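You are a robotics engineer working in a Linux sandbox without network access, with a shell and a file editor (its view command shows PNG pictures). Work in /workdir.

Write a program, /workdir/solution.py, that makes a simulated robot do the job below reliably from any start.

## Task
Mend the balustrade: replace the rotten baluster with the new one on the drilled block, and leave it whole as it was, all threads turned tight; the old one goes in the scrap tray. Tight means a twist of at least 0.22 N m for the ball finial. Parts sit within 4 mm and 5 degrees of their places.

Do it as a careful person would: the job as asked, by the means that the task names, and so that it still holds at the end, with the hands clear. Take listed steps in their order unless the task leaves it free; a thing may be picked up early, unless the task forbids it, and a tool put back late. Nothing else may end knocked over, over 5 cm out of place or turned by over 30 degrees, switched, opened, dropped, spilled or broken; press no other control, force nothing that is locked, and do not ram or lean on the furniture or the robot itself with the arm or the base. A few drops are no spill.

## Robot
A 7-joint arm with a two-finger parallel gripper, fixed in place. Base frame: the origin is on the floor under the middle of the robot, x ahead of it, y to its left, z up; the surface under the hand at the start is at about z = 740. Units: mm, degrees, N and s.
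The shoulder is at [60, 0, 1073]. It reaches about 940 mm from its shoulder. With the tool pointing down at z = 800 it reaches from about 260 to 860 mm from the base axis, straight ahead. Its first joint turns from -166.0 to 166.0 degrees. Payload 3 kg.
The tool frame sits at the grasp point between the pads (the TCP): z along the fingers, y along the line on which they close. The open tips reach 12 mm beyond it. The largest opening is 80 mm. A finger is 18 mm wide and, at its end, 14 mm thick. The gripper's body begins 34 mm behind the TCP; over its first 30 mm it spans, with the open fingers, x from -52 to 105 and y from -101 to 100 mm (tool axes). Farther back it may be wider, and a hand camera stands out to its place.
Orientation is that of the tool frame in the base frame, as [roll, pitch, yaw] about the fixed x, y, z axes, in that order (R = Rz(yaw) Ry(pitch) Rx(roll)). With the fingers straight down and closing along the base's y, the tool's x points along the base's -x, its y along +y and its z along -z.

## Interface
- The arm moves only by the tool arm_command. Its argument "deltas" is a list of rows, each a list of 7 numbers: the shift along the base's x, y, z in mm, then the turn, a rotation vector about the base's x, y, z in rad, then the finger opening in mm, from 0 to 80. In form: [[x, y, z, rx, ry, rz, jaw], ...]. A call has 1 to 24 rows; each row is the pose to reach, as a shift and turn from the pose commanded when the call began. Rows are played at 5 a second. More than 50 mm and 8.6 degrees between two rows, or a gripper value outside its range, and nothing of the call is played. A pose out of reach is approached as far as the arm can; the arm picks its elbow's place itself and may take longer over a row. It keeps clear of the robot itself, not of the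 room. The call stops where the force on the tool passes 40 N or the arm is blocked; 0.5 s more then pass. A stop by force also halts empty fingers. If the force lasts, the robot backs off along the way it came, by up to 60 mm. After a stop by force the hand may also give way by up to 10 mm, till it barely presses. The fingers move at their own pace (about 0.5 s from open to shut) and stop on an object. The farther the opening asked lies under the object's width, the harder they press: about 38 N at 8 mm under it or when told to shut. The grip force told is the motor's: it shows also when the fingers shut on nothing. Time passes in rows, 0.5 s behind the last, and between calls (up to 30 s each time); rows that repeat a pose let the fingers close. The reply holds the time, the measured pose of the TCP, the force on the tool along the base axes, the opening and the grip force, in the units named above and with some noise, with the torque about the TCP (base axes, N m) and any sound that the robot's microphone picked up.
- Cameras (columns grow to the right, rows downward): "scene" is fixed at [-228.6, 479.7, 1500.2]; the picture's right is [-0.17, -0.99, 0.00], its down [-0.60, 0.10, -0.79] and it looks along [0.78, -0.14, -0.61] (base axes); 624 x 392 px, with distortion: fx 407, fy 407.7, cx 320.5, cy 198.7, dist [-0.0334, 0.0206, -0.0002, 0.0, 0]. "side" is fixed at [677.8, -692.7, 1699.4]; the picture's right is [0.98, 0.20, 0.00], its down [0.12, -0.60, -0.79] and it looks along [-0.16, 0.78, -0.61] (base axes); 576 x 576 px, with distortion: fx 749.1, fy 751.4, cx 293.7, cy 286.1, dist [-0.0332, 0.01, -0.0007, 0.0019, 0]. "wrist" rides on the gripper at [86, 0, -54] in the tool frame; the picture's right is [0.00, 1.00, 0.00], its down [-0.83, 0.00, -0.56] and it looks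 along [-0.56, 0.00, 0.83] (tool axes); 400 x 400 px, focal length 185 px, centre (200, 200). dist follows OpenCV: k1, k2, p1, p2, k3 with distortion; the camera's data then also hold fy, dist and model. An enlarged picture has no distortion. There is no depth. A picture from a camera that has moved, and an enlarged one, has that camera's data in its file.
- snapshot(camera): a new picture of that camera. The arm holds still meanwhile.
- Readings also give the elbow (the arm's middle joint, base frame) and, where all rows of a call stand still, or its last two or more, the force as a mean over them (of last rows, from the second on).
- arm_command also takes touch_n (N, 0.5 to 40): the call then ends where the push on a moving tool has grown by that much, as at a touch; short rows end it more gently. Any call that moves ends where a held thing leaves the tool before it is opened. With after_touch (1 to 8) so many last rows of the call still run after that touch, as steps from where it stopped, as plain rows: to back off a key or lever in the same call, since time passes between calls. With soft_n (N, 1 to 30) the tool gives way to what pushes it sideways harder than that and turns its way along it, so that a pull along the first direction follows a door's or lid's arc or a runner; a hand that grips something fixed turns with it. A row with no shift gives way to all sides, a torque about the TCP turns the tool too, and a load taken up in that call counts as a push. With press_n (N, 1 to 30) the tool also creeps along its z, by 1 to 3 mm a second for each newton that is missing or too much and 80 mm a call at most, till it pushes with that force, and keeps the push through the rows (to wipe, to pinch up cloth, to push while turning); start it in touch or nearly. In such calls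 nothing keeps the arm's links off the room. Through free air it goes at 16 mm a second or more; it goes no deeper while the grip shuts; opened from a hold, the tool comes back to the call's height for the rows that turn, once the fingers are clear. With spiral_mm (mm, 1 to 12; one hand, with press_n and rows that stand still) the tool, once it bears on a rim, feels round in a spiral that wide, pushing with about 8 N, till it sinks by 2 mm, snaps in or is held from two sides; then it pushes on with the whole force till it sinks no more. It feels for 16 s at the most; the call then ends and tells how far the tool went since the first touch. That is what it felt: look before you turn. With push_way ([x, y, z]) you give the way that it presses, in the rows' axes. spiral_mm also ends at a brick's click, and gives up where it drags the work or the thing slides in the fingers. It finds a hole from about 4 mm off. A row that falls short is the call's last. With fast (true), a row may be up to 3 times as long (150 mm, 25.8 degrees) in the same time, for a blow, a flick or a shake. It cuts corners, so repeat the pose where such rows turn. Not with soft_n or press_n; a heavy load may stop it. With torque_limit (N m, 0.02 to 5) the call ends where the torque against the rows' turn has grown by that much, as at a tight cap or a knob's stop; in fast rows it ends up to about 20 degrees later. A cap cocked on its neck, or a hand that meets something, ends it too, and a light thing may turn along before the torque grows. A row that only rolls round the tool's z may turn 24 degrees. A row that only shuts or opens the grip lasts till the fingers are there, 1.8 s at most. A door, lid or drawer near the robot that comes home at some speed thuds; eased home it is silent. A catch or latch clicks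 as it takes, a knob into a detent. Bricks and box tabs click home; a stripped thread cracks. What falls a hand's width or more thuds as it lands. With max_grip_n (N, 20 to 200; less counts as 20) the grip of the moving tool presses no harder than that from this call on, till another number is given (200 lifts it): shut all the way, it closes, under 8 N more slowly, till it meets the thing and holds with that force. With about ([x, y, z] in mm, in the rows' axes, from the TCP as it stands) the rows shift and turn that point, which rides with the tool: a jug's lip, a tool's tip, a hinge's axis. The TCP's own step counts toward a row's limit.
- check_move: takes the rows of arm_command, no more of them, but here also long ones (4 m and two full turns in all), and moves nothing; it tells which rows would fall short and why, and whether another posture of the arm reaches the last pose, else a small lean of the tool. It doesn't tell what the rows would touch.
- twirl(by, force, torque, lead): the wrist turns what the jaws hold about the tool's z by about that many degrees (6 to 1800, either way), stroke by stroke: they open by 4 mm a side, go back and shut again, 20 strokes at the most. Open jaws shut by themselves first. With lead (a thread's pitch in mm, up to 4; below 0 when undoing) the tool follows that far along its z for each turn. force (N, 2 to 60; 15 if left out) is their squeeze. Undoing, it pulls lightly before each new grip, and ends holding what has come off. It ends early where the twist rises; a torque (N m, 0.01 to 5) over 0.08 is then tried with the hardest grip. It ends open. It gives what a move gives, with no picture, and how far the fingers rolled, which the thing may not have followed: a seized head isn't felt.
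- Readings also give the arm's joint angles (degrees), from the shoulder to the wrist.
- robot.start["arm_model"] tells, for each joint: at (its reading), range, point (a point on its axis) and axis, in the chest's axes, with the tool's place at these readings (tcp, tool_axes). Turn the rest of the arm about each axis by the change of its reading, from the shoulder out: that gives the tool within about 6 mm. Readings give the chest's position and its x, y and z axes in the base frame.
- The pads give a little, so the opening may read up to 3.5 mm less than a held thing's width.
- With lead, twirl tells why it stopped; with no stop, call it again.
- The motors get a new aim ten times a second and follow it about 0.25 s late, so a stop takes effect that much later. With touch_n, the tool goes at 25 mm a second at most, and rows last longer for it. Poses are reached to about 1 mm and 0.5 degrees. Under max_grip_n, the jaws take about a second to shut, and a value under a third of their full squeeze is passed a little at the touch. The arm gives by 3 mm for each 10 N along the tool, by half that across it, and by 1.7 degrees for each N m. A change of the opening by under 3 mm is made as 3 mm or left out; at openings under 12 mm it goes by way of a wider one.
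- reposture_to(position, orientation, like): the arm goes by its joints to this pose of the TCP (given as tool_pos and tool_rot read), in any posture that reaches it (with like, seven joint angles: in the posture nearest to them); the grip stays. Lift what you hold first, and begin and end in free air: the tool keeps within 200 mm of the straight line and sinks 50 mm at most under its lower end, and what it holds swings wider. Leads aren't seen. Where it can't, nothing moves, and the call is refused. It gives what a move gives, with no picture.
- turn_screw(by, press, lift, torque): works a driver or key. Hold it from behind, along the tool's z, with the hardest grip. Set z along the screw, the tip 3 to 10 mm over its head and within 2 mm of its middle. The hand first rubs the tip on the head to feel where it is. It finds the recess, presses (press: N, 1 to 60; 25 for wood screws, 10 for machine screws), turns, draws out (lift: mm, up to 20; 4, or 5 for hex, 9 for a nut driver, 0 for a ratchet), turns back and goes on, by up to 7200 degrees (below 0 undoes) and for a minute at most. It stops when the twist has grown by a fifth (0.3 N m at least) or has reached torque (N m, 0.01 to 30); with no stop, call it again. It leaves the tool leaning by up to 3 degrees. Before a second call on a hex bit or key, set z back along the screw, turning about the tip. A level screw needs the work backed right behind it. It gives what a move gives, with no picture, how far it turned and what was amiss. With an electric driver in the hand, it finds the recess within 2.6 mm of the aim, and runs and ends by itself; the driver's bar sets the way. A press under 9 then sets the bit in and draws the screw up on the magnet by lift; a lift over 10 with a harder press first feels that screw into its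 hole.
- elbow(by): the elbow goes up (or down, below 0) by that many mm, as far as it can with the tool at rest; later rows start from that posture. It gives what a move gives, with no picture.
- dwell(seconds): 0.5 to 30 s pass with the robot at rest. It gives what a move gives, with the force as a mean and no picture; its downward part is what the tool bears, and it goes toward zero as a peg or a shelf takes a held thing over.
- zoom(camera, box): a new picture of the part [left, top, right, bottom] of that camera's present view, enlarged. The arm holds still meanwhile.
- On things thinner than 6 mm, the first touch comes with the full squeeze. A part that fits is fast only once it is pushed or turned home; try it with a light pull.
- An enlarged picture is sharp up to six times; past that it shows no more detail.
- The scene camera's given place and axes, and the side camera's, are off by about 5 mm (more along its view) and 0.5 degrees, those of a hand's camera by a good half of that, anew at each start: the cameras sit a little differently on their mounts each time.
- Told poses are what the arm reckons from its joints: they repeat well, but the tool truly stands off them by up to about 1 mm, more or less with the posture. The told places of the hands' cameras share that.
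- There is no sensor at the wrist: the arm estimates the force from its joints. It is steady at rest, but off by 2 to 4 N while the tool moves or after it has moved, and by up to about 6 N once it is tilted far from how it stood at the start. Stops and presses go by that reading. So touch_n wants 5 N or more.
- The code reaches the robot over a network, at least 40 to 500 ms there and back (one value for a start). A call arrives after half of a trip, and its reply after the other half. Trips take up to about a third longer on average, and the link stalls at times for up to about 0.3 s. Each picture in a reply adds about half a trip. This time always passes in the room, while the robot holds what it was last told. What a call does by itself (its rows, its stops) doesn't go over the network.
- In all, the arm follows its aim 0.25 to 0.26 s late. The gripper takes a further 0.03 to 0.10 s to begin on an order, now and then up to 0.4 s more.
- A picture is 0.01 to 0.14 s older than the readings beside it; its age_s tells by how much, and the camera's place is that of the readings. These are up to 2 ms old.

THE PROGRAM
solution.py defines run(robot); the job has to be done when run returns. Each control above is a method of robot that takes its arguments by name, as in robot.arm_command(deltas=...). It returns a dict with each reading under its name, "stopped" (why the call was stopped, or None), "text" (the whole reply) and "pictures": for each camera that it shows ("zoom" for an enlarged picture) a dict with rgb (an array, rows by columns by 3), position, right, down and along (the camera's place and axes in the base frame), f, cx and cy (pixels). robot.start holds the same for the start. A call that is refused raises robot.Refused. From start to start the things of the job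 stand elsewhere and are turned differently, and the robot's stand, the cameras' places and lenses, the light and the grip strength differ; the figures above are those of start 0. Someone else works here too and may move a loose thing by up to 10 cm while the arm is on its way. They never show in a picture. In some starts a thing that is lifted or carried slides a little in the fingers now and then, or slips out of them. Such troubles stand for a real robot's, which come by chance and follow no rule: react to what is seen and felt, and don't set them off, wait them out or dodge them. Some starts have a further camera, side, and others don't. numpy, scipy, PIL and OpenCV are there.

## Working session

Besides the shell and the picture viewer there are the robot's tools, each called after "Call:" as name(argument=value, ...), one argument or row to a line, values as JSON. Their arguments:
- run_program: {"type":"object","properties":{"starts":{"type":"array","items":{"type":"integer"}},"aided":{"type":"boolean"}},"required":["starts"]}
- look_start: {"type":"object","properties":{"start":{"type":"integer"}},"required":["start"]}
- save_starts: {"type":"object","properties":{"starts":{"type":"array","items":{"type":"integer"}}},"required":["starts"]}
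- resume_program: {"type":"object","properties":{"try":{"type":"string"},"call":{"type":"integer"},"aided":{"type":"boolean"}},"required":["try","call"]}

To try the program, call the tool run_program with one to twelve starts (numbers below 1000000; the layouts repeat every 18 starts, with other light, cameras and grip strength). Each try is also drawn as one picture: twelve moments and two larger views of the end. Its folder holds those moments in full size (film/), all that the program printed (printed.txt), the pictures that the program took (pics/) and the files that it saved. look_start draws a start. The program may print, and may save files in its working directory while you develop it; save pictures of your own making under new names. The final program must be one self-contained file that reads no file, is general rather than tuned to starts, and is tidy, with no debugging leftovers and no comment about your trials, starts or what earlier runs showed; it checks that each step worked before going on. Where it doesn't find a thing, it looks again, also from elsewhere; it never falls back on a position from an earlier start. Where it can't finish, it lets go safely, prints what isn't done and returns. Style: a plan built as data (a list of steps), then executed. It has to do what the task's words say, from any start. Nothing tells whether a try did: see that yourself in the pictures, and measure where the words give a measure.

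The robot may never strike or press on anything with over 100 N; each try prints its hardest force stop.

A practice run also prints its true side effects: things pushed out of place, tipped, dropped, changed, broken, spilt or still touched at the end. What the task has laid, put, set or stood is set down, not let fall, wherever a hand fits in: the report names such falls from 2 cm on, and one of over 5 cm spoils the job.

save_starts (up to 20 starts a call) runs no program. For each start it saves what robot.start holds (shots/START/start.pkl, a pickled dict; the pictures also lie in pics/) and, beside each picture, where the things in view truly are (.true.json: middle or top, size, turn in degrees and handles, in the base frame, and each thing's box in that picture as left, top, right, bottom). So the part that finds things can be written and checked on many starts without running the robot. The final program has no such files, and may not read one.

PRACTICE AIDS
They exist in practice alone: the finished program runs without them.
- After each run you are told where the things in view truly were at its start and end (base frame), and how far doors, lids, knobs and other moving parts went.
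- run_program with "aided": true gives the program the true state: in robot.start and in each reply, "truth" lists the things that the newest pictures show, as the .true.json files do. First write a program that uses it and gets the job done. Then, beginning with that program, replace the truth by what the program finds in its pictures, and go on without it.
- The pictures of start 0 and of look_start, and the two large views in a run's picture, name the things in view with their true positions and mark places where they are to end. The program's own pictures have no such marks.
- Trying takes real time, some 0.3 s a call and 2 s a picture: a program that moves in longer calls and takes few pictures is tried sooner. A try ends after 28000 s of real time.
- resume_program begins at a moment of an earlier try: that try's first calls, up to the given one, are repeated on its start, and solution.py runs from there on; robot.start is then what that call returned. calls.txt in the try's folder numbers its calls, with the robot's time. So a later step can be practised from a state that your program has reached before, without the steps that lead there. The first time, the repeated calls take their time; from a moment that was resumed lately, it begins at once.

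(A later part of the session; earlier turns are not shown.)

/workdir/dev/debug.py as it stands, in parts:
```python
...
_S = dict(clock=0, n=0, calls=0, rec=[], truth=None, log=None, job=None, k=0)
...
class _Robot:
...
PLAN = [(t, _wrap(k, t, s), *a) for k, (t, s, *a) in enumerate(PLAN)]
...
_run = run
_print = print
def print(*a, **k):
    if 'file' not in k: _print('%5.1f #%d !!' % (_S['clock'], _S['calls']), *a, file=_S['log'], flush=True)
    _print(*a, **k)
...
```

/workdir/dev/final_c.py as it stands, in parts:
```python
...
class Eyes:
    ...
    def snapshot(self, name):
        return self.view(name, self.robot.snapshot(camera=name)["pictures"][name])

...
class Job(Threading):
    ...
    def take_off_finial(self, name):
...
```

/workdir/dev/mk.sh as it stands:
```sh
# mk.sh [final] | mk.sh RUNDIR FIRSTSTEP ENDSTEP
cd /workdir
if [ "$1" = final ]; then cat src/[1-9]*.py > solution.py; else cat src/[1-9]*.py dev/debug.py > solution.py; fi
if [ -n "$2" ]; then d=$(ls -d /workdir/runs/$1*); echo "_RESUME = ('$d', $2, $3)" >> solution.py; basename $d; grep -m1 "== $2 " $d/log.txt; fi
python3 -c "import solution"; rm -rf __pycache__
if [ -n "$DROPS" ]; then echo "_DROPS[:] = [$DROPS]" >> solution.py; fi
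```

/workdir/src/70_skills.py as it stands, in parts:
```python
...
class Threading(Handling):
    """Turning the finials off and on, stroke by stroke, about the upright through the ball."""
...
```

```bash
cd /workdir && for f in dev/x_jolt.py dev/x_jolt2.py dev/x_jolt3.py dev/x_loose.py; do echo "#### $f"; cat $f; done; ls runs | awk -F_ '{print $1}' | uniq -c | tr '\n' ';'
```

```text
#### dev/x_jolt.py


import json
def run(robot):
    job = Job(robot); job.find_balustrade(); job.survey(); arm = job.arm
    fs = [job.parts[n] for n in ('first finial', 'second finial')]
    f = min(fs, key=lambda f: np.linalg.norm(f.origin[:2]))
    lean, low, high = job.stroke_range(f)
    yaw = (low + high) / 2
    job.grip_ball(f, yaw, lean)
    ball = f.origin.copy()
    rng = np.random.default_rng(int(abs(ball[0]) * 1000))
    out = open('jolt.jsonl', 'w')
    def truth():
        r = robot.zoom(camera='wrist', box=[60, 100, 340, 380])
        ts = [t for t in r.get('truth', []) if 'finial' in t['name'] and np.linalg.norm(vec(*t['centre']) - ball) < 40]
        return (ts[0]['centre'], ts[0]['yaw']) if ts else None
    tr = truth()
    for k in range(380):
        v = 'ABCD'[(k // 5) % 4]
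        yaw = float(np.clip(yaw + rng.uniform(-5, 5), (low + high) / 2 - 25, (low + high) / 2 + 25))
        dx, dy, dz = rng.uniform(-0.7, 0.7, 3); dl = dr = 0.0
        if v == 'C': dx, dz = rng.uniform(-4, 4), rng.uniform(-6, 6)
        if v == 'D': dl, dr = rng.uniform(2, 6), rng.uniform(-3, 3)
        p = Pose(ball + dz * UP, yaw, lean + dl, dr); p = p.shifted(dx * p.axes[:, 0] + dy * p.axes[:, 1])
        arm.jaw = 46; rows = arm.rows([arm.aim] + arm.aim.line_to(p, 8, 8.0) + [p])
        arm.jaw = 24; rows += arm.rows([p])
        r = robot.arm_command(deltas=rows, max_grip_n=20 if v == 'B' else 200)
        arm.note(r, p)
        e = dict(k=k, v=v, yaw=yaw, d=[dx, dy, dz], dl=dl, dr=dr, lean=lean, w=r['gripper_width'], g=r['gripper_force'], F=r['ft_force'], T=r['torque'], pos=r['tool_pos'], goal=list(p.position), st=r['stopped'], snd=r.get('sound'), tr=tr)
        odd = r['stopped'] or not 30.5 < e['w'] < 35.2 or np.linalg.norm(r['ft_force']) > 12
        if odd or k % 20 == 19:
            tr = e['after'] = truth()
            if tr: ball[:2] = tr[0][:2] if np.linalg.norm(vec(*tr[0])[:2] - ball[:2]) > 2.5 else ball[:2]
        e['odd'] = bool(odd)
        out.write(json.dumps(e) + '\n'); out.flush()
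#### dev/x_jolt2.py


import json
def run(robot):
    job = Job(robot); job.find_balustrade(); job.survey(); arm = job.arm
    fs = [job.parts[n] for n in ('first finial', 'second finial')]
    f = min(fs, key=lambda f: np.linalg.norm(f.origin[:2]))
    job.take_off_finial([g for g in fs if g is not f][0].name)
    lean, low, high = job.stroke_range(f)
    yaw = (low + high) / 2
    job.grip_ball(f, yaw, lean)
    ball = f.origin.copy()
    rng = np.random.default_rng(int(abs(ball[0]) * 1000))
    out = open('jolt.jsonl', 'w')
    def truth():
        r = robot.zoom(camera='wrist', box=[60, 100, 340, 380])
        ts = [t for t in r.get('truth', []) if 'finial' in t['name'] and np.linalg.norm(vec(*t['centre']) - ball) < 40]
        return (ts[0]['centre'], ts[0]['yaw']) if ts else None
    tr = truth()
    for k in range(330):
        v = 'AE'[(k // 5) % 2]
        yaw = float(np.clip(yaw + rng.uniform(-5, 5), (low + high) / 2 - 25, (low + high) / 2 + 25))
        dx, dy, dz = rng.uniform(-0.7, 0.7, 3); dl = dr = 0.0
        if v == 'E': dy = rng.choice([-1, 1]) * rng.uniform(1, 2)
        if v == 'C': dx, dz = rng.uniform(-4, 4), rng.uniform(-6, 6)
        if v == 'D': dl, dr = rng.uniform(2, 6), rng.uniform(-3, 3)
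        p = Pose(ball + dz * UP, yaw, lean + dl, dr); p = p.shifted(dx * p.axes[:, 0] + dy * p.axes[:, 1])
        arm.jaw = 52; rows = arm.rows([arm.aim] + arm.aim.line_to(p, 8, 8.0) + [p])
        arm.jaw = 24; rows += arm.rows([p])
        r = robot.arm_command(deltas=rows, max_grip_n=20 if v == 'B' else 200)
        arm.note(r, p)
        e = dict(k=k, v=v, yaw=yaw, d=[dx, dy, dz], dl=dl, dr=dr, lean=lean, w=r['gripper_width'], g=r['gripper_force'], F=r['ft_force'], T=r['torque'], pos=r['tool_pos'], goal=list(p.position), st=r['stopped'], snd=r.get('sound'), tr=tr)
        odd = r['stopped'] or not 30.5 < e['w'] < 35.2 or np.linalg.norm(r['ft_force']) > 12
        if odd or k % 10 == 9:
            tr = e['after'] = truth()
            if tr: ball[:2] = tr[0][:2] if np.linalg.norm(vec(*tr[0])[:2] - ball[:2]) > 1.5 else ball[:2]
        e['odd'] = bool(odd)
        out.write(json.dumps(e) + '\n'); out.flush()
#### dev/x_jolt3.py


import json
def run(robot):
    job = Job(robot); job.find_balustrade(); job.survey(); arm = job.arm
    fs = [job.parts[n] for n in ('first finial', 'second finial')]
    f = min(fs, key=lambda f: np.linalg.norm(f.origin[:2]))
    job.take_off_finial([g for g in fs if g is not f][0].name)
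    lean, low, high = job.stroke_range(f)
    yaw = (low + high) / 2
    job.grip_ball(f, yaw, lean)
    ball = f.origin.copy()
    rng = np.random.default_rng(int(abs(ball[0]) * 1000))
    out = open('jolt.jsonl', 'w')
    def truth():
        r = robot.zoom(camera='wrist', box=[60, 100, 340, 380])
        ts = [t for t in r.get('truth', []) if 'finial' in t['name'] and np.linalg.norm(vec(*t['centre']) - ball) < 40]
        return (ts[0]['centre'], ts[0]['yaw']) if ts else None
    tr = truth()
    for k in range(400):
        v = 'EFGH'[k % 4]
        yaw = float(np.clip(yaw + rng.uniform(-5, 5), (low + high) / 2 - 25, (low + high) / 2 + 25))
        dx, dy, dz = rng.uniform(-0.7, 0.7, 3); dl = dr = 0.0
        if True: dy = rng.choice([-1, 1]) * rng.uniform(1, 2)
        if v == 'C': dx, dz = rng.uniform(-4, 4), rng.uniform(-6, 6)
        if v == 'D': dl, dr = rng.uniform(2, 6), rng.uniform(-3, 3)
        p = Pose(ball + dz * UP, yaw, lean + dl, dr); p = p.shifted(dx * p.axes[:, 0] + dy * p.axes[:, 1])
        arm.jaw = 52; rows = arm.rows([arm.aim] + arm.aim.line_to(p, 8, 8.0) + [p])
        for arm.jaw in dict(F=(39.5, 36, 32.5, 24), H=(40, 24)).get(v, (24,)): rows += arm.rows([p])
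        r = robot.arm_command(deltas=rows, max_grip_n=60 if v == 'G' else 200)
        arm.note(r, p)
        e = dict(k=k, v=v, yaw=yaw, d=[dx, dy, dz], dl=dl, dr=dr, lean=lean, w=r['gripper_width'], g=r['gripper_force'], F=r['ft_force'], T=r['torque'], pos=r['tool_pos'], goal=list(p.position), st=r['stopped'], t=r['clock'], tr=tr)
        odd = r['stopped'] or not 30.5 < e['w'] < 35.2 or np.linalg.norm(r['ft_force']) > 12
        if odd or k % 10 == 9:
            tr = e['after'] = truth()
            if tr: ball[:2] = tr[0][:2] if np.linalg.norm(vec(*tr[0])[:2] - ball[:2]) > 1.5 else ball[:2]
        e['odd'] = bool(odd)
        out.write(json.dumps(e) + '\n'); out.flush()
#### dev/x_loose.py

def _exp(job):
    arm, finial = job.arm, job.parts['second finial']
    lean, low, high = job.stroke_range(finial)
    job.grip_ball(finial, low + 30, lean)
    def state(tag):
        job.eyes.snapshot('scene')
        t = [t for t in _S['truth'] if 'sill' in t['name'] or 'finial' in t['name']]
        _print(tag, 'yaw %.0f z %.1f' % (arm.tool.yaw, arm.tool.position[2]), 'F', arm.force, 'Tz', arm.twist, 'w', arm.opening, [(x['yaw'], x.get('tilt')) for x in t])
    state('idle')
    for press in _PRESSES:
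        job.shut_on(finial, max_grip_n=200)
        opts = dict(press_n=press, push_way=[0, 0, -1]) if press else {}
        start = arm.aim
        if press:
            _print(arm.play([arm.aim] * 5, **opts)); arm.aim = arm.tool; state('pressed %d' % press)
        for k in range(4):
            s = arm.play([Pose(arm.aim.position, arm.aim.yaw + 4, lean)], **opts)
            if press: arm.aim = Pose(arm.tool.position, arm.aim.yaw, lean)
            state('  p%d %s' % (press, s))
        arm.move(Pose(start.position, arm.aim.yaw, lean))
        if not press:
            arm.move(start); state('back')
        arm.set_jaw(52); arm.move(start); state('open')
PLAN[3] = ('exp', _exp)
      1 002;      1 003;      1 004;      1 005;      1 006;      1 007;      1 008;      1 009;      1 010;      1 011;      1 012;      2 013;      1 014;      3 015;      1 016;      1 017;      1 018;      1 019;      1 020;      2 021;      6 022;      6 023;      6 024;      1 025;      1 026;      1 027;      1 028;      1 029;      1 030;      1 031;      1 032;      6 033;      6 034;      1 035;      1 036;      6 037;      1 038;      6 039;      1 040;      1 041;      1 042;      1 043;      1 044;      9 045;      1 046;      1 047;      1 048;      1 049;      1 050;      1 051;      1 052;      1 053;      1 054;      1 055;      1 056;     10 057;      1 058;     10 059;      1 060;      8 061;      1 062;      6 063;      2 064;      1 065;      1 066;     10 067;     12 068;      4 069;      1 070;     12 071;      1 072;      1 073;     12 074;      1 075;      1 076;      1 077;     12 078;      1 079;      1 080;      1 081;      1 082;     12 083;      1 084;      1 085;     12 086;      1 087;      1 088;      1 089;      1 090;      1 091;      1 092;      1 093;      1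 094;      1 095;     12 096;      1 097;      1 098;      1 099;      8 100;      1 101;      6 102;     12 103;      1 104;      1 105;      1 106;      1 107;      1 108;
```

```bash
cd /workdir && cat dev/debug.py; sed -n 1,140p src/60_job.py
```

```text
# ======== development logging (not part of the solution)
import pickle, inspect, traceback, os
np.set_printoptions(precision=1, suppress=True, linewidth=200)
_S = dict(clock=0, n=0, calls=0, rec=[], truth=None, log=None, job=None, k=0)
def _log(*a):
    print('%5.1f #%d' % (_S['clock'], _S['calls']), *a, file=_S['log'], flush=True)
def _swivel(r):
    axes = Rotation.from_euler('xyz', r['tool_rot'], degrees=True).as_matrix()
    span = unit(Pose.of(vec(*r['tool_pos']), axes).wrist()[0] - SHOULDER); e = vec(*r['elbow']) - SHOULDER
    side = unit(np.cross(UP, span)); return math.degrees(math.atan2(e @ side, e @ np.cross(span, side)))
class _Robot:
    def __init__(s, r): s.r, s.start, s.Refused = r, r.start, r.Refused
    def __getattr__(s, name):
        def call(**kw):
            r = getattr(s.r, name)(**kw); _S['calls'] += 1
            _S['clock'] = r.get('clock', _S['clock']); _S['truth'] = r.get('truth', _S['truth'])
            if name == 'check_move' and 'short' in r['text']: _log('   check', r['text'][-110:])
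            if 'limit at 40' in (r.get('stopped') or ''): _log('   FORCE', r['stopped'])
            if name == 'reposture_to': _log('   reposture', r['joint angles'], r['stopped'])
            if name == 'arm_command':
                who = [f.function for f in inspect.stack()[3:9] if f.function not in ('_f', 'follow')]
                ex = [l for l in r['text'].split('\n') if l.startswith(('sound', 'heard', 'out of reach')) or 'leant' in l]
                _log('  ', '<'.join(who[:3]), len(kw['deltas']), {k: v for k, v in kw.items() if k != 'deltas'} or '', vec(*r['tool_pos']), 'F', vec(*r['ft_force']), 'Tz', r['torque'][2], 'w', r['gripper_width'], (r['stopped'] or '')[:90], r.get('sound', ''), *ex, 'J', ' '.join('%d' % a for a in r['joint angles']), 'sw %d' % _swivel(r))
            return r
        return call
_view = Eyes.view
def _v(self, name, pic):
    v = _view(self, name, pic); t = self.arm.tool; v.n = _S['n']; _S['n'] += 1
    _S['rec'].append(dict(pic={**pic, 'position': v.told_eye}, p=t.position, R=t.axes, w=self.arm.opening, camera=name, truth=_S['truth'])); return v
Eyes.view = _v
_fit = fit
_fits = []
def fit(views, bodies, others, spread, *a, **k):
    before = bodies[0].pose(); who = [f.function for f in inspect.stack()[1:4]]
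    cam = views[0].camera
    entry = dict(views=[v.n for v in views], bodies=[(b.name, *b.pose()) for b in bodies], others=[(b.name, *b.pose()) for b in others if b not in bodies], spread=spread, axes=a, cam=(cam.shift, cam.rotation, cam.bench_colour), who=who, guides=[float(s.origin[0]) if hasattr(s,'origin') else float(s.centre[0]) for s in bodies[0].solids] if bodies[0].name == 'guides' else None)
    r = _fit(views, bodies, others, spread, *a, **k); b = bodies[0]
    if who[0] in ('fit_held', 'search', 'find_rest'): return r
    return _note(views, bodies, entry, who, before, r)
_held = fit_held
def fit_held(view, part, others, tool):
    axes = tool.axes
    cam = view.camera; before = part.pose(); who = ['check_hold'] + [f.function for f in inspect.stack()[2:4]]
    entry = dict(views=[view.n], bodies=[(part.name, *before)], others=[(b.name, *b.pose()) for b in others if b is not part], spread=(3,.5,3,.3,3,.3), axes=(axes,), cam=(cam.shift, cam.rotation, cam.bench_colour), who=who, guides=None)
    return _note([view], [part], entry, who, before, _held(view, part, others, tool))
def _note(views, bodies, entry, who, before, r):
    b = bodies[0]
    entry.update(after=[b.pose() for b in bodies], share=r); _fits.append(entry)
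    tr = ''
    if _S['truth']:
        ts = [t for t in _S['truth'] if t.get('centre') and (b.name.split()[-1] in t['name'])]
        if ts:
            t = min(ts, key=lambda t: np.linalg.norm(vec(*t['centre']) - b.origin)); tr = 'true %s %s %s' % (t['centre'], t['yaw'], t.get('tilt'))
    _log('fit%d' % (len(_fits) - 1), '<'.join(who[:2]), 'v%d' % views[-1].n, b.name, len(bodies), '%.2f' % r, b.origin, 'yaw %.1f tilt %.1f' % (b.yaw(), b.tilt()), 'd', b.origin - before[0], tr)
    return r
_KINDS = {k: v for k, v in globals().items() if isinstance(v, Kind)}
class _P(pickle.Pickler):
    def persistent_id(s, o):
        if isinstance(o, _Robot): return 'robot'
        if isinstance(o, View): return 'view'
        if isinstance(o, type) and o.__name__ in globals() and globals()[o.__name__] is o and o.__module__ == Kind.__module__: return 'g:' + o.__name__
        for k, v in _KINDS.items():
            if o is v: return 'g:' + k
            if o is v.solids: return 's:' + k
class _U(pickle.Unpickler):
    def persistent_load(s, i): return _S['robot'] if i == 'robot' else None if i == 'view' else _Job if i == 'g:Job' else globals()[i[2:]] if i[0] == 'g' else globals()[i[2:]].solids
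_Job = Job
def _wrap(k, title, step):
    def f(job, *a):
        _S['job'] = job; _S['k'] = k; _log('==', k, title)
        if k > 1 and not os.path.exists('state%d.pkl' % k):
            globals()['Job'] = _Job
            with open('state%d.pkl' % k, 'wb') as o: _P(o).dump((job, _S['calls']))
        return step(job, *a)
    return f
PLAN = [(t, _wrap(k, t, s), *a) for k, (t, s, *a) in enumerate(PLAN)]
_RESUME = None
_DROPS = []
_LOST = None
_TABLE = None
_lift = Handling.lift
def _l(self, part):
    key = (part.name, part.base is self.sill)
    if _DROPS and _DROPS[0] == 'timed':
        rng = _S.setdefault('rng', np.random.default_rng(int(1000 * abs(sum(_S['robot'].start['joint angles']))) + int(_S['robot'].start['pictures']['wrist']['rgb'].sum()))); done = _S.setdefault('done', set())
        key = (part.name, _S['k'] > 7); _S['fuse'] = None
        if key not in done and rng.uniform() < _DROPS[1].get(part.name.split()[-1] + ('_back' if key[1] else ''), _DROPS[1].get(part.name.split()[-1], 0)): _S['fuse'] = int(1 + rng.exponential(8))
        done.add(key)
    if _DROPS and _DROPS[0] == 'stud' and part.kind is FINIAL and part.base is self.sill and _stud(part, 'off'):
        self.arm.pick_up(part); part.base = None; h = _S['rng'].uniform(2, 14); self.arm.move(self.arm.aim.shifted(h * UP), step=4); _drop(self.arm, 'off %.0f' % h)
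    _lift(self, part)
    for d in list(_DROPS):
        if isinstance(d, tuple) and d[0] == part.name:
            _DROPS.remove(d); a = self.arm
            a.move(Pose(a.aim.position + vec(*d[1]), a.aim.yaw, a.aim.lean + d[2], a.aim.roll))
            a.held = None; a.lost = part; a.set_jaw(min(80, part.kind.width + 25)); raise Trouble('dropped ' + part.name)
Handling.lift = _l
def _stud(part, phase):
    rng = _S.setdefault('rng', np.random.default_rng(int(1000 * abs(sum(_S['robot'].start['joint angles']))) + int(_S['robot'].start['pictures']['wrist']['rgb'].sum()))); done = _S.setdefault('done', set())
    if (part.name, phase) in done: return False
    done.add((part.name, phase)); return rng.uniform() < _DROPS[1]
def _drop(a, tag):
    part = a.lost = a.held; a.held = None; part.fallen = True; a.set_jaw(45); raise Trouble('dropped %s %s' % (part.name, tag))
_hover = Handling.hover
def _h(self, origin, yaw):
    _hover(self, origin, yaw); part = self.arm.held
    if _DROPS and _DROPS[0] == 'stud' and part.kind is FINIAL and _stud(part, 'on'):
        h = _S['rng'].uniform(0, 8); self.arm.move(self.arm.aim.shifted(-h * UP), step=4); _drop(self.arm, 'on %.0f' % (8 - h))
Handling.hover = _h
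_follow = Arm.follow
def _f(self, poses):
    if self.held and _S.get('fuse'):
        if _S['fuse'] <= len(poses):
            _follow(self, poses[:_S['fuse']]); _S['fuse'] = None; part = self.lost = self.held; self.held = None; part.fallen = True
            self.set_jaw(min(80, part.kind.width + 25)); raise Trouble('dropped %s at %s' % (part.name, self.tool.position.round()))
        _S['fuse'] -= len(poses)
    return _follow(self, poses)
Arm.follow = _f
_mend = Arm.mend_aim
def _m(self):
    _log('   gap', (self.tool.position - self.aim.position).round(1), 'held' if self.held else '', 'st %d' % self.aim.stretch()); _mend(self)
Arm.mend_aim = _m
_choose = Workplace.choose
def _c(self, options):
    r = _choose(self, options); _log('   choose', inspect.stack()[1].function, '%.0f' % r[0], r[1][0].angles); return r
Workplace.choose = _c
_attempt = attempt
def attempt(title, *actions):
    def guard(a):
        def g():
            try: a()
            except Trouble: raise
            except Exception: print(traceback.format_exc()[-900:]); raise
        return g
    return _attempt(title, *map(guard, actions))
_run = run
_print = print
def print(*a, **k):
    if 'file' not in k: _print('%5.1f #%d !!' % (_S['clock'], _S['calls']), *a, file=_S['log'], flush=True)
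    _print(*a, **k)
def run(robot):
    _S['log'] = open('log.txt', 'w')
    try:
        _S['robot'] = r = _Robot(robot)
        global _RESUME, _LOST
        if _TABLE: _RESUME, _LOST = _TABLE[min(_TABLE, key=lambda t: abs(t - robot.start['clock']))]
        if _RESUME:
            job, _S['calls'] = _U(open('%s/state%d.pkl' % _RESUME[:2], 'rb')).load()
            job.views = []; job.blocked = []; job.random = np.random.default_rng(0); job.eyes.offsets = getattr(job.eyes, 'offsets', []); job.eyes.first = [job.eyes.snapshot('scene')]; job.arm.pick_lean = 0; job.arm.joints = vec(*robot.start['joint angles'])
            if not getattr(job, 'first_stand', None): job.first_stand = _U(open('%s/state2.pkl' % _RESUME[0], 'rb')).load()[0].sill
            if _LOST:
                a = job.arm; a.read(robot.start, azimuth(vec(*robot.start['tool_pos'])) + 45); a.aim = a.tool; a.jaw = 80; job.parts[_LOST].base = None; job.parts[_LOST].fallen = True; job.parts[_LOST].slack = FREE_AFTER; a.move(a.aim.backed(45)); job.find_anew(job.parts[_LOST])
            globals()['Job'] = lambda robot: job
            PLAN[:] = PLAN[_RESUME[1]:_RESUME[2]]
        _run(r)
    except Exception: print(traceback.format_exc()[-900:])
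    finally: pickle.dump(_S['rec'], open('rec.pkl', 'wb')); pickle.dump(_fits, open('fits.pkl', 'wb')); _S['log'].close()


# ---------------------------------------------------------------- finding things and getting about

TRAVEL_HEIGHT = 285.0       # over the bench, for the lowest point of the hand and its load
CARRY_HEIGHT = 65.0         # the same, where a load passes over nothing tall
GOOD_FIT, ROUGH_FIT = 0.55, 0.25    # shares of an outline seen; the rough one does till the camera is set right
LEVEL = (0.3, 0.3)          # how far, in degrees, a standing thing may be off the level


class Workplace:
    """The things on the bench as the cameras show them, and safe ways among them."""

    def __init__(self, robot):
        self.arm = Arm(robot)
        self.eyes = Eyes(robot, self.arm)
        self.sill, self.tray, self.block = Part("sill", SILL), Part("tray", TRAY), Part("block", BLOCK)
        self.balusters = [Part("baluster", BALUSTER, vec(x, 0, SILL_TOP + SHOULDER_Z)) for x in SOCKET_X]
        self.parts = {part.name: part for part in (
            Part("drilled rail", DRILLED_RAIL, vec(0, 0, POST_TOP + 7)),
            Part("handrail", HANDRAIL, vec(0, 0, POST_TOP + 25)),
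            Part("first finial", FINIAL, vec(STUD_X[0], 0, POST_TOP + 36 + FINIAL_FOOT)),
            Part("second finial", FINIAL, vec(STUD_X[1], 0, POST_TOP + 36 + FINIAL_FOOT)))}
        self.things = [self.sill] + self.balusters + list(self.parts.values())
        self.sill.origin = vec(*Bench.MIDDLE[:2], BENCH_Z)
        for part in self.things[1:]:
            part.set_on(self.sill, part.home)
        self.bench, self.first_stand, self.views, self.cloud, self.blocked = None, None, [], {}, []
        self.random = np.random.default_rng(0)

    def group(self, part):
        """The parts that stand and move together with this one, the carrying one first."""
        base = part.base or part
        return [base] + [thing for thing in self.things if thing.base is base]

    def besides(self, parts):
        return [thing for thing in self.things if thing not in parts]

    def obstacles(self, ignore):
        things = self.besides(list(ignore) + [self.arm.held])
        for thing in things:
            if thing not in self.cloud:
                cloud = thing.local(thing.fill(10))
                self.cloud[thing] = cloud[TRAY_HOLLOW.distance(cloud) > 0] if thing is self.tray else cloud
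        return np.vstack([thing.world(self.cloud[thing]) for thing in things]
                         + ([self.bench.points] if self.bench else []))

    def moving_bodies(self, pose, opening):
        held, bodies = self.arm.held, arm_bodies(pose, opening)
        return bodies + ([Body("load", [held.kind.hull], *self.arm.carried(pose))] if held else [])

    def gaps(self, pose, points, opening=None):
        """How far, up to 40 mm, the fingers, gripper, wrist, forearm and load stay from the points and the bench."""
        points, gaps = points[np.abs(points[:, :2] - pose.position[:2]).max(1) < 420], []
        for body in self.moving_bodies(pose, self.arm.jaw if opening is None else opening):
            lowest = body.fill(999)[:, 2].min()
            near = body.local(points[points[:, 2] > lowest - 40])
            over_bench = 40.0 if body.name == "fingers" else (lowest - BENCH_Z) * (1 if body.name == "load" else 4)
            gaps.append(min(40.0, over_bench, *(box.distance(near).min() for box in body.solids if len(near))))
        return np.array(gaps)

    def worth(self, pose, points, opening=None):
        """How good a pose is to grip or let go in, with the way to it; poor near one that has proved blocked."""
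        gap = min(self.gaps(pose.backed(back), points, opening)[:4].min() for back in (0, 65))
        return min(gap, 3 * gap) - pose.strain() - sum(max(0, 60 - pose.apart_from(other)) for other in self.blocked)

    def way_up(self, pose, points):
        """Where the hand has to go from pose so that it can rise without brushing or hooking anything."""
        wanted, choices = np.minimum(self.gaps(pose, points), 14) - 2, []
        ways = [-pose.axes[:, 2]] + [heading(angle) for angle in range(0, 360, 45)]
        for shift in [0 * UP] + [length * way for length in (30, 70, 120) for way in ways]:
            via = pose.shifted(shift)
            top = via.shifted(max(0, BENCH_Z + TRAVEL_HEIGHT - via.position[2]) * UP)
            lack = max(0, via.strain() - pose.strain() - 2) + max(
                0, *((wanted - self.gaps(p, points)).max() for p in pose.line_to(via, 15) + via.line_to(top, 15)))
            choices.append((lack + 0.03 * np.linalg.norm(shift), via))
            if lack == 0:
                break
        return min(choices, key=lambda choice: choice[0])[1]

    def route(self, goal):
        """The poses that lead to goal: straight if that is short and clear, else over the top of all things."""
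        start, points = self.arm.aim, self.obstacles([])
        if np.linalg.norm((goal.position - start.position)[:2]) < 160:
            straight = [pose.within_reach() for pose in start.line_to(goal, 20.0)[:-1]] + [goal]
            wanted = np.minimum(np.minimum(self.gaps(start, points), self.gaps(goal, points)), 22) - 3
            if all((self.gaps(pose, points) >= wanted).all() for pose in straight):
                return straight
        hang = max(pose.position[2] - body.fill(999)[:, 2].min()
                   for pose in start.line_to(goal, 999, 15) + [start] for body in self.moving_bodies(pose, 80))
        out, back = self.way_up(start, points), self.way_up(goal, points)
        ends = [vec(azimuth(p.position), np.linalg.norm((p.position - SHOULDER)[:2]),
                    max(p.position[2], BENCH_Z + TRAVEL_HEIGHT + hang), *p.angles) for p in (out, back)]
        ways = []
        for t in np.linspace(0, 1, 2 + int(abs(ends[1][0] - ends[0][0]) / 20)):
            side, radius, z, *angles = ends[0] + t * (ends[1] - ends[0])
            ways.append(Pose(around_robot(side, radius, z), *angles).within_reach())
        if self.arm.held:
            ways = self.lowered(ways, points, BENCH_Z + CARRY_HEIGHT + hang, out, back)
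        poses = start.line_to(out, 10.0)
        for way in ways:
            poses += [pose.within_reach() for pose in poses[-1].line_to(way, 40.0)]
        return poses + poses[-1].line_to(back, 20.0) + back.line_to(goal, 10.0)

    def lowered(self, ways, points, floor, out, back):
        """A way over the top, let down as far as all stays well clear: a load is carried no higher than need be."""
        poses = ways[:1] + [pose.within_reach() for a, b in zip(ways, ways[1:]) for pose in a.line_to(b, 25.0, 6.0)]
        heights = []
        for pose in poses:
            strain, lower = pose.strain() + 1, pose.shifted(-25 * UP)
            while lower.position[2] > floor and lower.strain() <= strain and self.gaps(lower, points).min() > 30:
                lower = lower.shifted(-25 * UP)
            heights.append(lower.position[2] + 25)
        heights[0], heights[-1] = max(heights[0], out.position[2]), max(heights[-1], back.position[2])
        return [pose.at_height(z) for pose, z in zip(poses, ndimage.maximum_filter1d(heights, 3))]

    def hop(self, goal):
        self.arm.follow(self.route(goal))
        self.arm.mend_aim()

    def travel(self, goal):
        """Go to goal; an elbow that has drifted aside is first put right, at a reach that suits the shoulder."""
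        arm = self.arm
        if abs(arm.drift()) > 40:
            radius = 400 if arm.joints[1] < 0 else 640
            self.hop(Pose(around_robot(azimuth(arm.aim.position), radius, BENCH_Z + 480), arm.aim.yaw).within_reach())
            arm.straighten()
        self.hop(goal)

    def choose(self, options):
        """Of options (merit, poses to go through, ...), the best one that the joints allow."""
        options = sorted(options, key=lambda option: -option[0])
        for option in options[:20] if len(options) > 1 else []:
            merit, poses = option[:2]
            if merit > options[0][0] - 25 and self.arm.reaches(self.route(poses[0]) + poses[1:]):
                return option
        return options[0]

    def look_from_above(self, point, height, twist=0.0):
        """Bring the wrist camera this high over the bench and have it face point."""
```

```bash
cd /workdir && cp dev/final_c.py solution.py; ls runs/*/jolt.jsonl | tr '\n' ' '; cat dev/jo.py; python3 - <<'EOF'
import json,glob,collections,numpy as np
for f in sorted(glob.glob('/workdir/runs/*/jolt.jsonl')):
    es=[json.loads(l) for l in open(f)]
    c=collections.Counter(e['v'] for e in es); o=collections.Counter(e['v'] for e in es if e['odd'])
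    print(f.split('/')[3], dict(c), 'odd', dict(o))
EOF
```

```text
runs/060_start122/jolt.jsonl runs/061_start109/jolt.jsonl runs/061_start111/jolt.jsonl runs/061_start112/jolt.jsonl runs/061_start113/jolt.jsonl runs/061_start114/jolt.jsonl runs/061_start119/jolt.jsonl runs/061_start122/jolt.jsonl runs/061_start32/jolt.jsonl runs/063_start109/jolt.jsonl runs/063_start111/jolt.jsonl runs/063_start113/jolt.jsonl runs/063_start119/jolt.jsonl runs/063_start122/jolt.jsonl runs/063_start32/jolt.jsonl runs/064_start119/jolt.jsonl runs/064_start32/jolt.jsonl import json,glob,sys,collections,numpy as np
cnt=collections.Counter(); odd=collections.Counter()
for f in sorted(glob.glob('runs/%s*/jolt.jsonl'%sys.argv[1])):
    E=[json.loads(l) for l in open(f)]
    print(f, len(E), 'lean', E[0]['lean'], 'finial yaws', [e['after'][1] for e in E if e.get('after')][:30])
    for e in E:
        cnt[e['v']]+=1
        if e['odd']:
            odd[e['v']]+=1
            if len(sys.argv)>2: print('  ',e['k'],e['v'],'rel %.1f'%((e['yaw']-e['tr'][1])%30 if e['tr'] else -1),np.round(e['d'],1),'%.1f %.1f'%(e['dl'],e['dr']),e['w'],e['g'],e['F'],(e['st'] or '')[:40],e['tr'] and e['tr'][1],'->',e['after'] and e['after'][1])
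print(cnt,odd)
060_start122 {'A': 7, 'B': 5, 'C': 5, 'D': 5} odd {}
061_start109 {'A': 95, 'B': 95, 'C': 95, 'D': 95} odd {}
061_start111 {'A': 95, 'B': 95, 'C': 95, 'D': 95} odd {'C': 1}
061_start112 {'A': 95, 'B': 95, 'C': 95, 'D': 95} odd {}
061_start113 {'A': 95, 'B': 95, 'C': 95, 'D': 95} odd {'C': 1}
061_start114 {'A': 95, 'B': 95, 'C': 95, 'D': 95} odd {}
061_start119 {'A': 95, 'B': 95, 'C': 95, 'D': 95} odd {'D': 1}
061_start122 {'A': 95, 'B': 95, 'C': 95, 'D': 95} odd {'C': 2}
061_start32 {'A': 95, 'B': 95, 'C': 95, 'D': 95} odd {}
063_start109 {'A': 165, 'E': 165} odd {}
063_start111 {'A': 165, 'E': 165} odd {'E': 2}
063_start113 {'A': 165, 'E': 165} odd {'E': 2}
063_start119 {'A': 165, 'E': 165} odd {'E': 20, 'A': 2}
063_start122 {'A': 165, 'E': 165} odd {'E': 1}
063_start32 {'A': 165, 'E': 165} odd {'A': 4, 'E': 3}
064_start119 {'E': 100, 'F': 100, 'G': 100, 'H': 100} odd {'E': 5, 'H': 6, 'G': 2}
064_start32 {'E': 100, 'F': 100, 'G': 100, 'H': 100} odd {'H': 7, 'E': 5, 'G': 6}
```

```bash
cd /workdir && cat > dev/x816.py <<'EOF'
import numpy as np, math
def tr(robot):
    robot.snapshot(camera='wrist'); r = robot.dwell(seconds=0.5)
    return [(x['name'][:4], x.get('centre'), x.get('yaw')) for x in r.get('truth', []) if ('finial' in x['name'] and x['centre'][2] > 900) or 'sill' in x['name']]
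def step(robot, deg, dz=0, n=2, jaw=24, **k):
    return robot.arm_command(deltas=[[0, 0, dz * i / n, 0, 0, math.radians(deg) * i / n, jaw] for i in range(1, n + 1)], **k)
def shut(robot):
    return robot.arm_command(deltas=[[0, 0, 0, 0, 0, 0, w] for w in (42, 38.8, 35.6, 32.4, 28, 24)])
def run(robot):
    step(robot, 0, 0, 2, 46)
    step(robot, -50, 0, 4, 46)
    for k in range(27):
        shut(robot)
        step(robot, 0, -4)
        r = step(robot, 90, -7, 18)
        print('%.0f/%.2f' % (r['ft_force'][2], r['torque'][2]), end=' ')
        step(robot, 0, 3)
        step(robot, 0, 0, 2, 46)
        step(robot, -90, 8, 5, 46)
        if k % 3 == 2: print(r['clock'], tr(robot))
EOF
cp dev/x816.py solution.py
```

```text
(no output)
```

Call:
resume_program(
  try="103_start816",
  call=138,
  aided=true,
)

```text
start 816: the program ran to its end; ended at 635 s after 182 calls; force stops 0; side effects: none; picture: runs/109_start816/film.png
truly, at the start (base frame, mm): balustrade sill middle [692.0, 330.0, 846.0], turned -16.0 degrees; baluster middle [614.0, 352.0, 841.0], turned -16.0 degrees; baluster middle [505.0, 138.0, 829.0], turned -71.0 degrees; baluster middle [718.0, 322.0, 841.0], turned -16.0 degrees; baluster middle [770.0, 307.0, 841.0], turned -16.0 degrees; drilled rail middle [692.0, 330.0, 913.0], turned -16.0 degrees; handrail middle [692.0, 330.0, 931.0], turned -16.0 degrees; ball finial middle [563.0, 367.0, 965.0], turned -16.0 degrees; ball finial middle [822.0, 293.0, 965.0], turned -16.0 degrees; rotten baluster middle [666.0, 337.0, 841.0], turned -16.0 degrees; scrap tray top [253.0, 536.0, 744.0], turned -45.0 degrees
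truly, at the end (base frame, mm): balustrade sill middle [669.0, 322.0, 846.0], turned -7.0 degrees; baluster middle [589.0, 332.0, 841.0], turned -7.0 degrees; baluster middle [505.0, 138.0, 829.0], turned -71.0 degrees; baluster middle [696.0, 318.0, 841.0], turned -7.0 degrees; baluster middle [749.0, 312.0, 841.0], turned -7.0 degrees; drilled rail middle [669.0, 321.0, 913.0], turned -7.0 degrees; handrail middle [669.0, 321.0, 931.0], turned -7.0 degrees; ball finial middle [535.0, 338.0, 965.0], turned -65.0 degrees; ball finial middle [801.0, 51.0, 763.0], turned -135.0 degrees; rotten baluster middle [642.0, 325.0, 841.0], turned -7.0 degrees; scrap tray top [253.0, 536.0, 744.0], turned -45.0 degrees; drilled block middle [505.0, 138.0, 752.0], turned -71.0 degrees; leaflet middle [480.0, 709.0, 873.0], turned -58.0 degrees; scrap tray middle [253.0, 536.0, 755.0], turned -45.0 degrees
20/-0.60 14/-0.47 15/-0.78 350.0 [('balu', [690.0, 328.0, 846.0], -14.0), ('ball', [559.0, 361.0, 965.0], -73.0)]
11/-0.59 -2/-0.01 2/-0.02 386.6 [('balu', [670.0, 320.0, 846.0], -8.0), ('ball', [536.0, 339.0, 965.0], -66.0)]
1/-0.11 0/-0.15 1/-0.07 421.3 [('balu', [670.0, 320.0, 846.0], -8.0), ('ball', [536.0, 339.0, 965.0], -66.0)]
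0/-0.01 2/-0.02 -0/0.01 455.6 [('balu', [670.0, 321.0, 846.0], -8.0), ('ball', [536.0, 339.0, 965.0], -66.0)]
-1/-0.09 1/0.02 -1/-0.07 490.2 [('balu', [669.0, 321.0, 846.0], -8.0), ('ball', [536.0, 339.0, 965.0], -66.0)]
3/-0.11 1/-0.01 0/0.01 525.0 [('balu', [669.0, 321.0, 846.0], -7.0), ('ball', [536.0, 339.0, 965.0], -65.0)]
1/-0.11 2/-0.01 1/-0.04 559.9 [('balu', [669.0, 321.0, 846.0], -7.0), ('ball', [535.0, 338.0, 965.0], -65.0)]
1/-0.02 1/0.00 -2/0.00 594.6 [('balu', [669.0, 322.0, 846.0], -7.0), ('ball', [535.0, 338.0, 965.0], -65.0)]
-2/-0.04 0/-0.05 0/-0.04 629.8 [('balu', [669.0, 322.0, 846.0], -7.0), ('ball', [535.0, 338.0, 965.0], -65.0)]
```

```bash
cd /workdir && cp dev/final_c.py solution.py
```

```text
(no output)
```

```bash
cd /workdir && sed -n 140,313p src/60_job.py; cat dev/lg.sh; cat dev/st.py
```

```text
        """Bring the wrist camera this high over the bench and have it face point."""
        yaw = azimuth(point) + twist
        position = point * [1, 1, 0] + (BENCH_Z + height) * UP
        self.travel(Pose(position - 0.25 * (position[2] - point[2]) * heading(yaw), yaw, -8).within_reach())

    def seek(self, views, parts, reach, turns, enough=GOOD_FIT):
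        """Search for parts around their present place. Returns whether they were found; else they stay."""
        poses = [part.pose() for part in parts]
        if search(views, parts, self.besides(parts), reach, turns, count=8) > enough:
            return True
        for part, pose in zip(parts, poses):
            part.put(*pose)
        return False

    def confirm(self, views, parts, spread, axes=np.eye(3)):
        """Fit parts near their present place. Returns whether they were seen there; else they stay."""
        poses = [part.pose() for part in parts]
        if fit(views, parts, self.things, spread, axes) > GOOD_FIT:
            return True
        for part, pose in zip(parts, poses):
            part.put(*pose)
        return False

    def locate(self, part):
        """Look where a part is now, searching from other places if need be. Returns whether it had moved."""
        before, lookout = part.fill(999), self.arm.aim

        def moved():
            return np.abs(part.fill(999) - before).max() > 8

        group = sorted(self.group(part), key=lambda thing: thing is self.block)
        views = [self.eyes.close_up(group)]
        found = self.confirm(views, group, (5, 5, 0.5, 0, 0, 10 if part.kind is FINIAL and part.lies() else 1.5))
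        missing = found and part.base is self.sill and not self.confirm(views, [part], (1.5, 1.5, 0.5, *LEVEL, 0.5))
        if missing and part.kind.round:
            self.find_anew(part)
        elif missing or not found:
            self.look_for(part, group)
            if part.kind.rests and not part.base and not moved():   # it is there, but it may have tipped over
                self.find_anew(part)
        if not moved() and self.arm.aim is not lookout:
            self.hop(lookout)
        return moved()

    def look_for(self, part, group):
        """Search for a part and those that stand with it: from here, from above, then all over the bench."""
        turns = np.arange(-45, 46, 3.75) if len(group[0].turns()) > 1 else np.zeros(1)
        for twist in (None, 0, 90, -90):
            if twist is not None:
                self.look_from_above(part.origin, 400, twist)
            if self.seek([self.eyes.snapshot("wrist")], group, 140, turns):
                return
        if part.kind.rests:
            self.find_anew(part)
        elif not self.seek(self.sweep(0) + self.sweep(90), group, 600, 2 * turns):
            raise Trouble(f"the {part.name} is not to be seen")

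    def seats(self, part):
        """How a part could sit on its seat after a fall, also halfway down: the carrying part, place and axes."""
        home, depth = part.home, part.kind.depth
        if part.kind is FINIAL:
            return [(self.sill, home + height * UP, np.eye(3)) for height in np.linspace(0, THREAD_DEPTH, 3)]
        if part.kind is BALUSTER:
            on_block = [(self.block, (BLOCK_TOP + SHOULDER_Z) * UP, np.eye(3))] if part.tint == "wood" else []
            return on_block + ([(self.sill, home, np.eye(3))] if home is not None else [])
        ends = itertools.product(np.linspace(0, depth, 5), repeat=2)
        return [(self.sill, home + (a + b) / 2 * UP, turn([0, (a - b) / np.ptp(STUD_X), 0])) for a, b in ends]

    def find_rest(self, views, part, reach):
        """Put a part where and how it matches the pictures best. Returns the share of its outline seen there."""
        below, found = part.origin * [1, 1, 0] + self.sill.origin[2] * UP, []

        def rate(base, spread, doubt=0.0):
            seen = fit(views, [part], self.things, spread)
            merit = seen + 0.5 * tint_share(views, part, self.things, part.tint) - doubt
            found.append((merit, seen, base, part.pose()))

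        for base, place, axes in self.seats(part):
            part.put(base.world(place), base.axes @ axes)
            rate(base, (2, 2, 3, 1, 1, 1), doubt=-0.1 * (part.kind is FINIAL))
        for tilt, slope, level in part.kind.rests:
            part.put(below + (level + part.kind.height(tilt, slope)) * UP, tipped(tilt, slope))
            seen = search(views, [part], self.besides([part]), reach, part.turns(), count=8)
            if not seen or self.bench and not self.bench.inland[self.bench.cells(part.origin)]:
                continue
            origin, axes = part.pose()
            if slope or 0 < tilt < 85:      # it leans on something
                for roll in (0, 45, 90, -45) if slope else (0,):
                    part.put(origin, axes @ tipped(roll))
                    fit(views, [part], self.things, (8, 8, 10, 6, 6, 4))
                    rate(None, (3, 3, 3, 4, 4, 2), doubt=0.08)
            else:
                rate(None, (3, 3, 4, *LEVEL, 4))
        _, seen, part.base, pose = max(found, key=lambda entry: entry[0])
        part.put(*pose)
        return seen

    def find_anew(self, part):
        """Find a part that has fallen or been moved: back in a seat, or wherever it has come to rest."""
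        last, views = part.pose(), []
        for twists, reach in (((-40, 50), 200), ((140, -90), 350), ((), 1100)):
            for twist in twists:
                self.look_from_above(last[0] * [1, 1, 0] + BENCH_Z * UP, 420, twist)
                views.append(self.eyes.snapshot("wrist"))
            views += [] if twists else self.sweep(0) + self.sweep(90)
            part.base = None
            self.confirm(views, self.group(self.sill), (5, 5, 0.5, 0, 0, 1.5))
            if self.find_rest(views, part, reach) > GOOD_FIT - 0.15:
                closer = []
                for twist in (-70, 30, 130):
                    self.look_from_above(part.origin, 330, twist)
                    closer.append(self.eyes.close_up([part]))
                if self.find_rest(closer, part, 40) > GOOD_FIT:
                    if not part.kind.round and part.axes[:, 0] @ last[1][:, 0] < 0:     # its ends look alike
                        part.axes = part.axes @ yawed(180)
                    return
            part.put(*last)
        raise Trouble(f"the {part.name} is not to be found")

    def sweep(self, twist):
        """Wrist pictures along that stretch of the bench which lies within reach."""
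        sides = np.arange(-150, 151, 5.0)
        ring = np.array([[around_robot(side, radius) for side in sides] for radius in range(400, 751, 25)])
        bench = np.max([view.tint_at("bench", ring, view.clear_of([]))[0] for view in self.eyes.first], axis=0)
        sides = np.r_[sides[bench.sum(0) > 3], azimuth(self.sill.origin)]
        views = []
        for side in np.linspace(sides.min() + 10, sides.max() - 10, 2 + int(np.ptp(sides) / 50)):
            self.look_from_above(around_robot(side, 680), 470, twist)
            views.append(self.eyes.snapshot("wrist"))
        return views

    def size_up(self, frame):
        """Look at the balustrade from several sides, and set the wrist camera right by it. False if it isn't there."""
        camera = self.eyes.cameras["wrist"]
        self.look_from_above(self.sill.origin + 130 * UP, 480)
        self.views = [self.eyes.snapshot("wrist")]
        if not self.seek(self.views, frame, 140, np.arange(-20, 21, 5.0), ROUGH_FIT):
            return False
        for twist in (140, 30, -80):
            self.look_from_above(self.sill.origin + 130 * UP, 350, twist)
            self.views.append(self.eyes.snapshot("wrist"))
        if fit(self.views, frame, [], (4, 4, 1.5, 0.1, 0.1, 1), camera=camera) > GOOD_FIT:
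            return True
        camera.shift, camera.rotation = np.zeros(3), np.eye(3)
        return False

    def find_balustrade(self):
        """Find the balustrade in the first pictures, or else by going along the bench."""
        frame = self.group(self.sill)
        for twist in (None, 0, 90):
            views = self.eyes.first if twist is None else self.sweep(twist)
            move_together(frame, self.sill.origin, (Bench.MIDDLE - self.sill.origin) * [1, 1, 0], np.eye(3))
            if self.seek(views, frame, 800, HALF_TURN, ROUGH_FIT) and self.size_up(frame):
                self.first_stand = self.sill.at(*self.sill.pose())
                return
        raise Trouble("the balustrade was not found")

    def survey(self):
        """Find the tray and the new baluster, the free places on the bench, and what is in the way."""
        new = self.parts["new baluster"] = Part("new baluster", BALUSTER)
        self.block.origin = self.tray.origin = vec(*Bench.MIDDLE[:2], self.sill.origin[2])
        new.set_on(self.block, (BLOCK_TOP + SHOULDER_Z) * UP)
        missing = [([self.tray], HALF_TURN), ([new, self.block], [0.0])]
        for twist in (0, 90, -60):
            self.views += self.sweep(twist)
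            self.eyes.cameras["wrist"].learn_bench(self.views)
            for parts, turns in list(missing):
                if self.seek(self.views, parts, 800, turns):
                    self.things += parts
                    missing.remove((parts, turns))
            if not missing:
                self.bench = Bench(self.views, self.things, self.sill.origin[2])
                return
        raise Trouble(f"the {missing[0][0][0].name} was not found")
# lg.sh RUN [from-step] : compact log
d=$(ls -d /workdir/runs/$1*|head -1); awk -v k="== ${2:-}" 'index($0,k){f=1} f' $d/log.txt | grep -v 'search<' | grep -v 'stroke<' | grep -v 'rate<' | sed -E 's/ Tz [-0-9.]+//; s/ +/ /g; s/\[ /[/g' | cut -c1-${W:-170}
exec(open('/workdir/dev/util.py').read())
class _U(pickle.Unpickler):
    def persistent_load(s, i): return None if i in('robot','view') else globals()[i[2:]] if i[0]=='g' else globals()[i[2:]].solids
    def find_class(s,m,n): return globals()[n] if n in globals() and m.split('.')[0] not in ('numpy','builtins','scipy') else super().find_class(m,n)
def state(run,k): return _U(open(glob.glob(f'/workdir/runs/{run}*')[0]+f'/state{k}.pkl','rb')).load()[0]
def detail(j,pose,pts,op=None):
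    return ' '.join('%s:%s'%(b.name[:4],[int(min(99,s.distance(b.local(pts)).min())) for s in b.solids]) for b in j.moving_bodies(pose,op or j.arm.jaw))
```

```bash
cd /workdir && cat > dev/h816.py <<'EOF'

# ---- harness: from the jammed state of 816
def _tr():
    return [(x['name'][:4], x.get('centre'), x.get('yaw')) for x in _S['truth'] or [] if ('finial' in x['name'] and x['centre'][2] > 900) or 'sill' in x['name']]
_inch = Threading.inch
def _i(self, finial, way, *a, **k):
    r = _inch(self, finial, way, *a, **k); t = _tr()
    _print('%.0f inch %d' % (_S['clock'], way), a, k, '%.2f' % r[0], int(r[1]), 'yaw %.1f' % self.sill.yaw(), [x[1] for x in t[1:]], [x[2] for x in t]); return r
Threading.inch = _i
def _only(job):
    name = min(('first finial', 'second finial'), key=lambda n: job.parts[n].origin[0])
    job.take_off_finial(name)
def run(robot):
    _S['log'] = open('log.txt', 'w')
    robot.arm_command(deltas=[[0, 0, 0, 0, 0, 0, 52]] * 3)
    robot.arm_command(deltas=[[0, 0, 25 * i, 0, 0, 0, 52] for i in range(1, 8)])
    r = robot.dwell(seconds=0.5)
    _S['robot'] = rb = _Robot(robot)
    rb.start = {**r, 'pictures': {n: robot.snapshot(camera=n)['pictures'][n] for n in ('scene', 'wrist')}}
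    PLAN[:] = PLAN[:2] + [('unscrew', _only)]
    _run(rb)
EOF
sh dev/mk.sh && cat dev/h816.py >> solution.py
```

```text
(no output)
```

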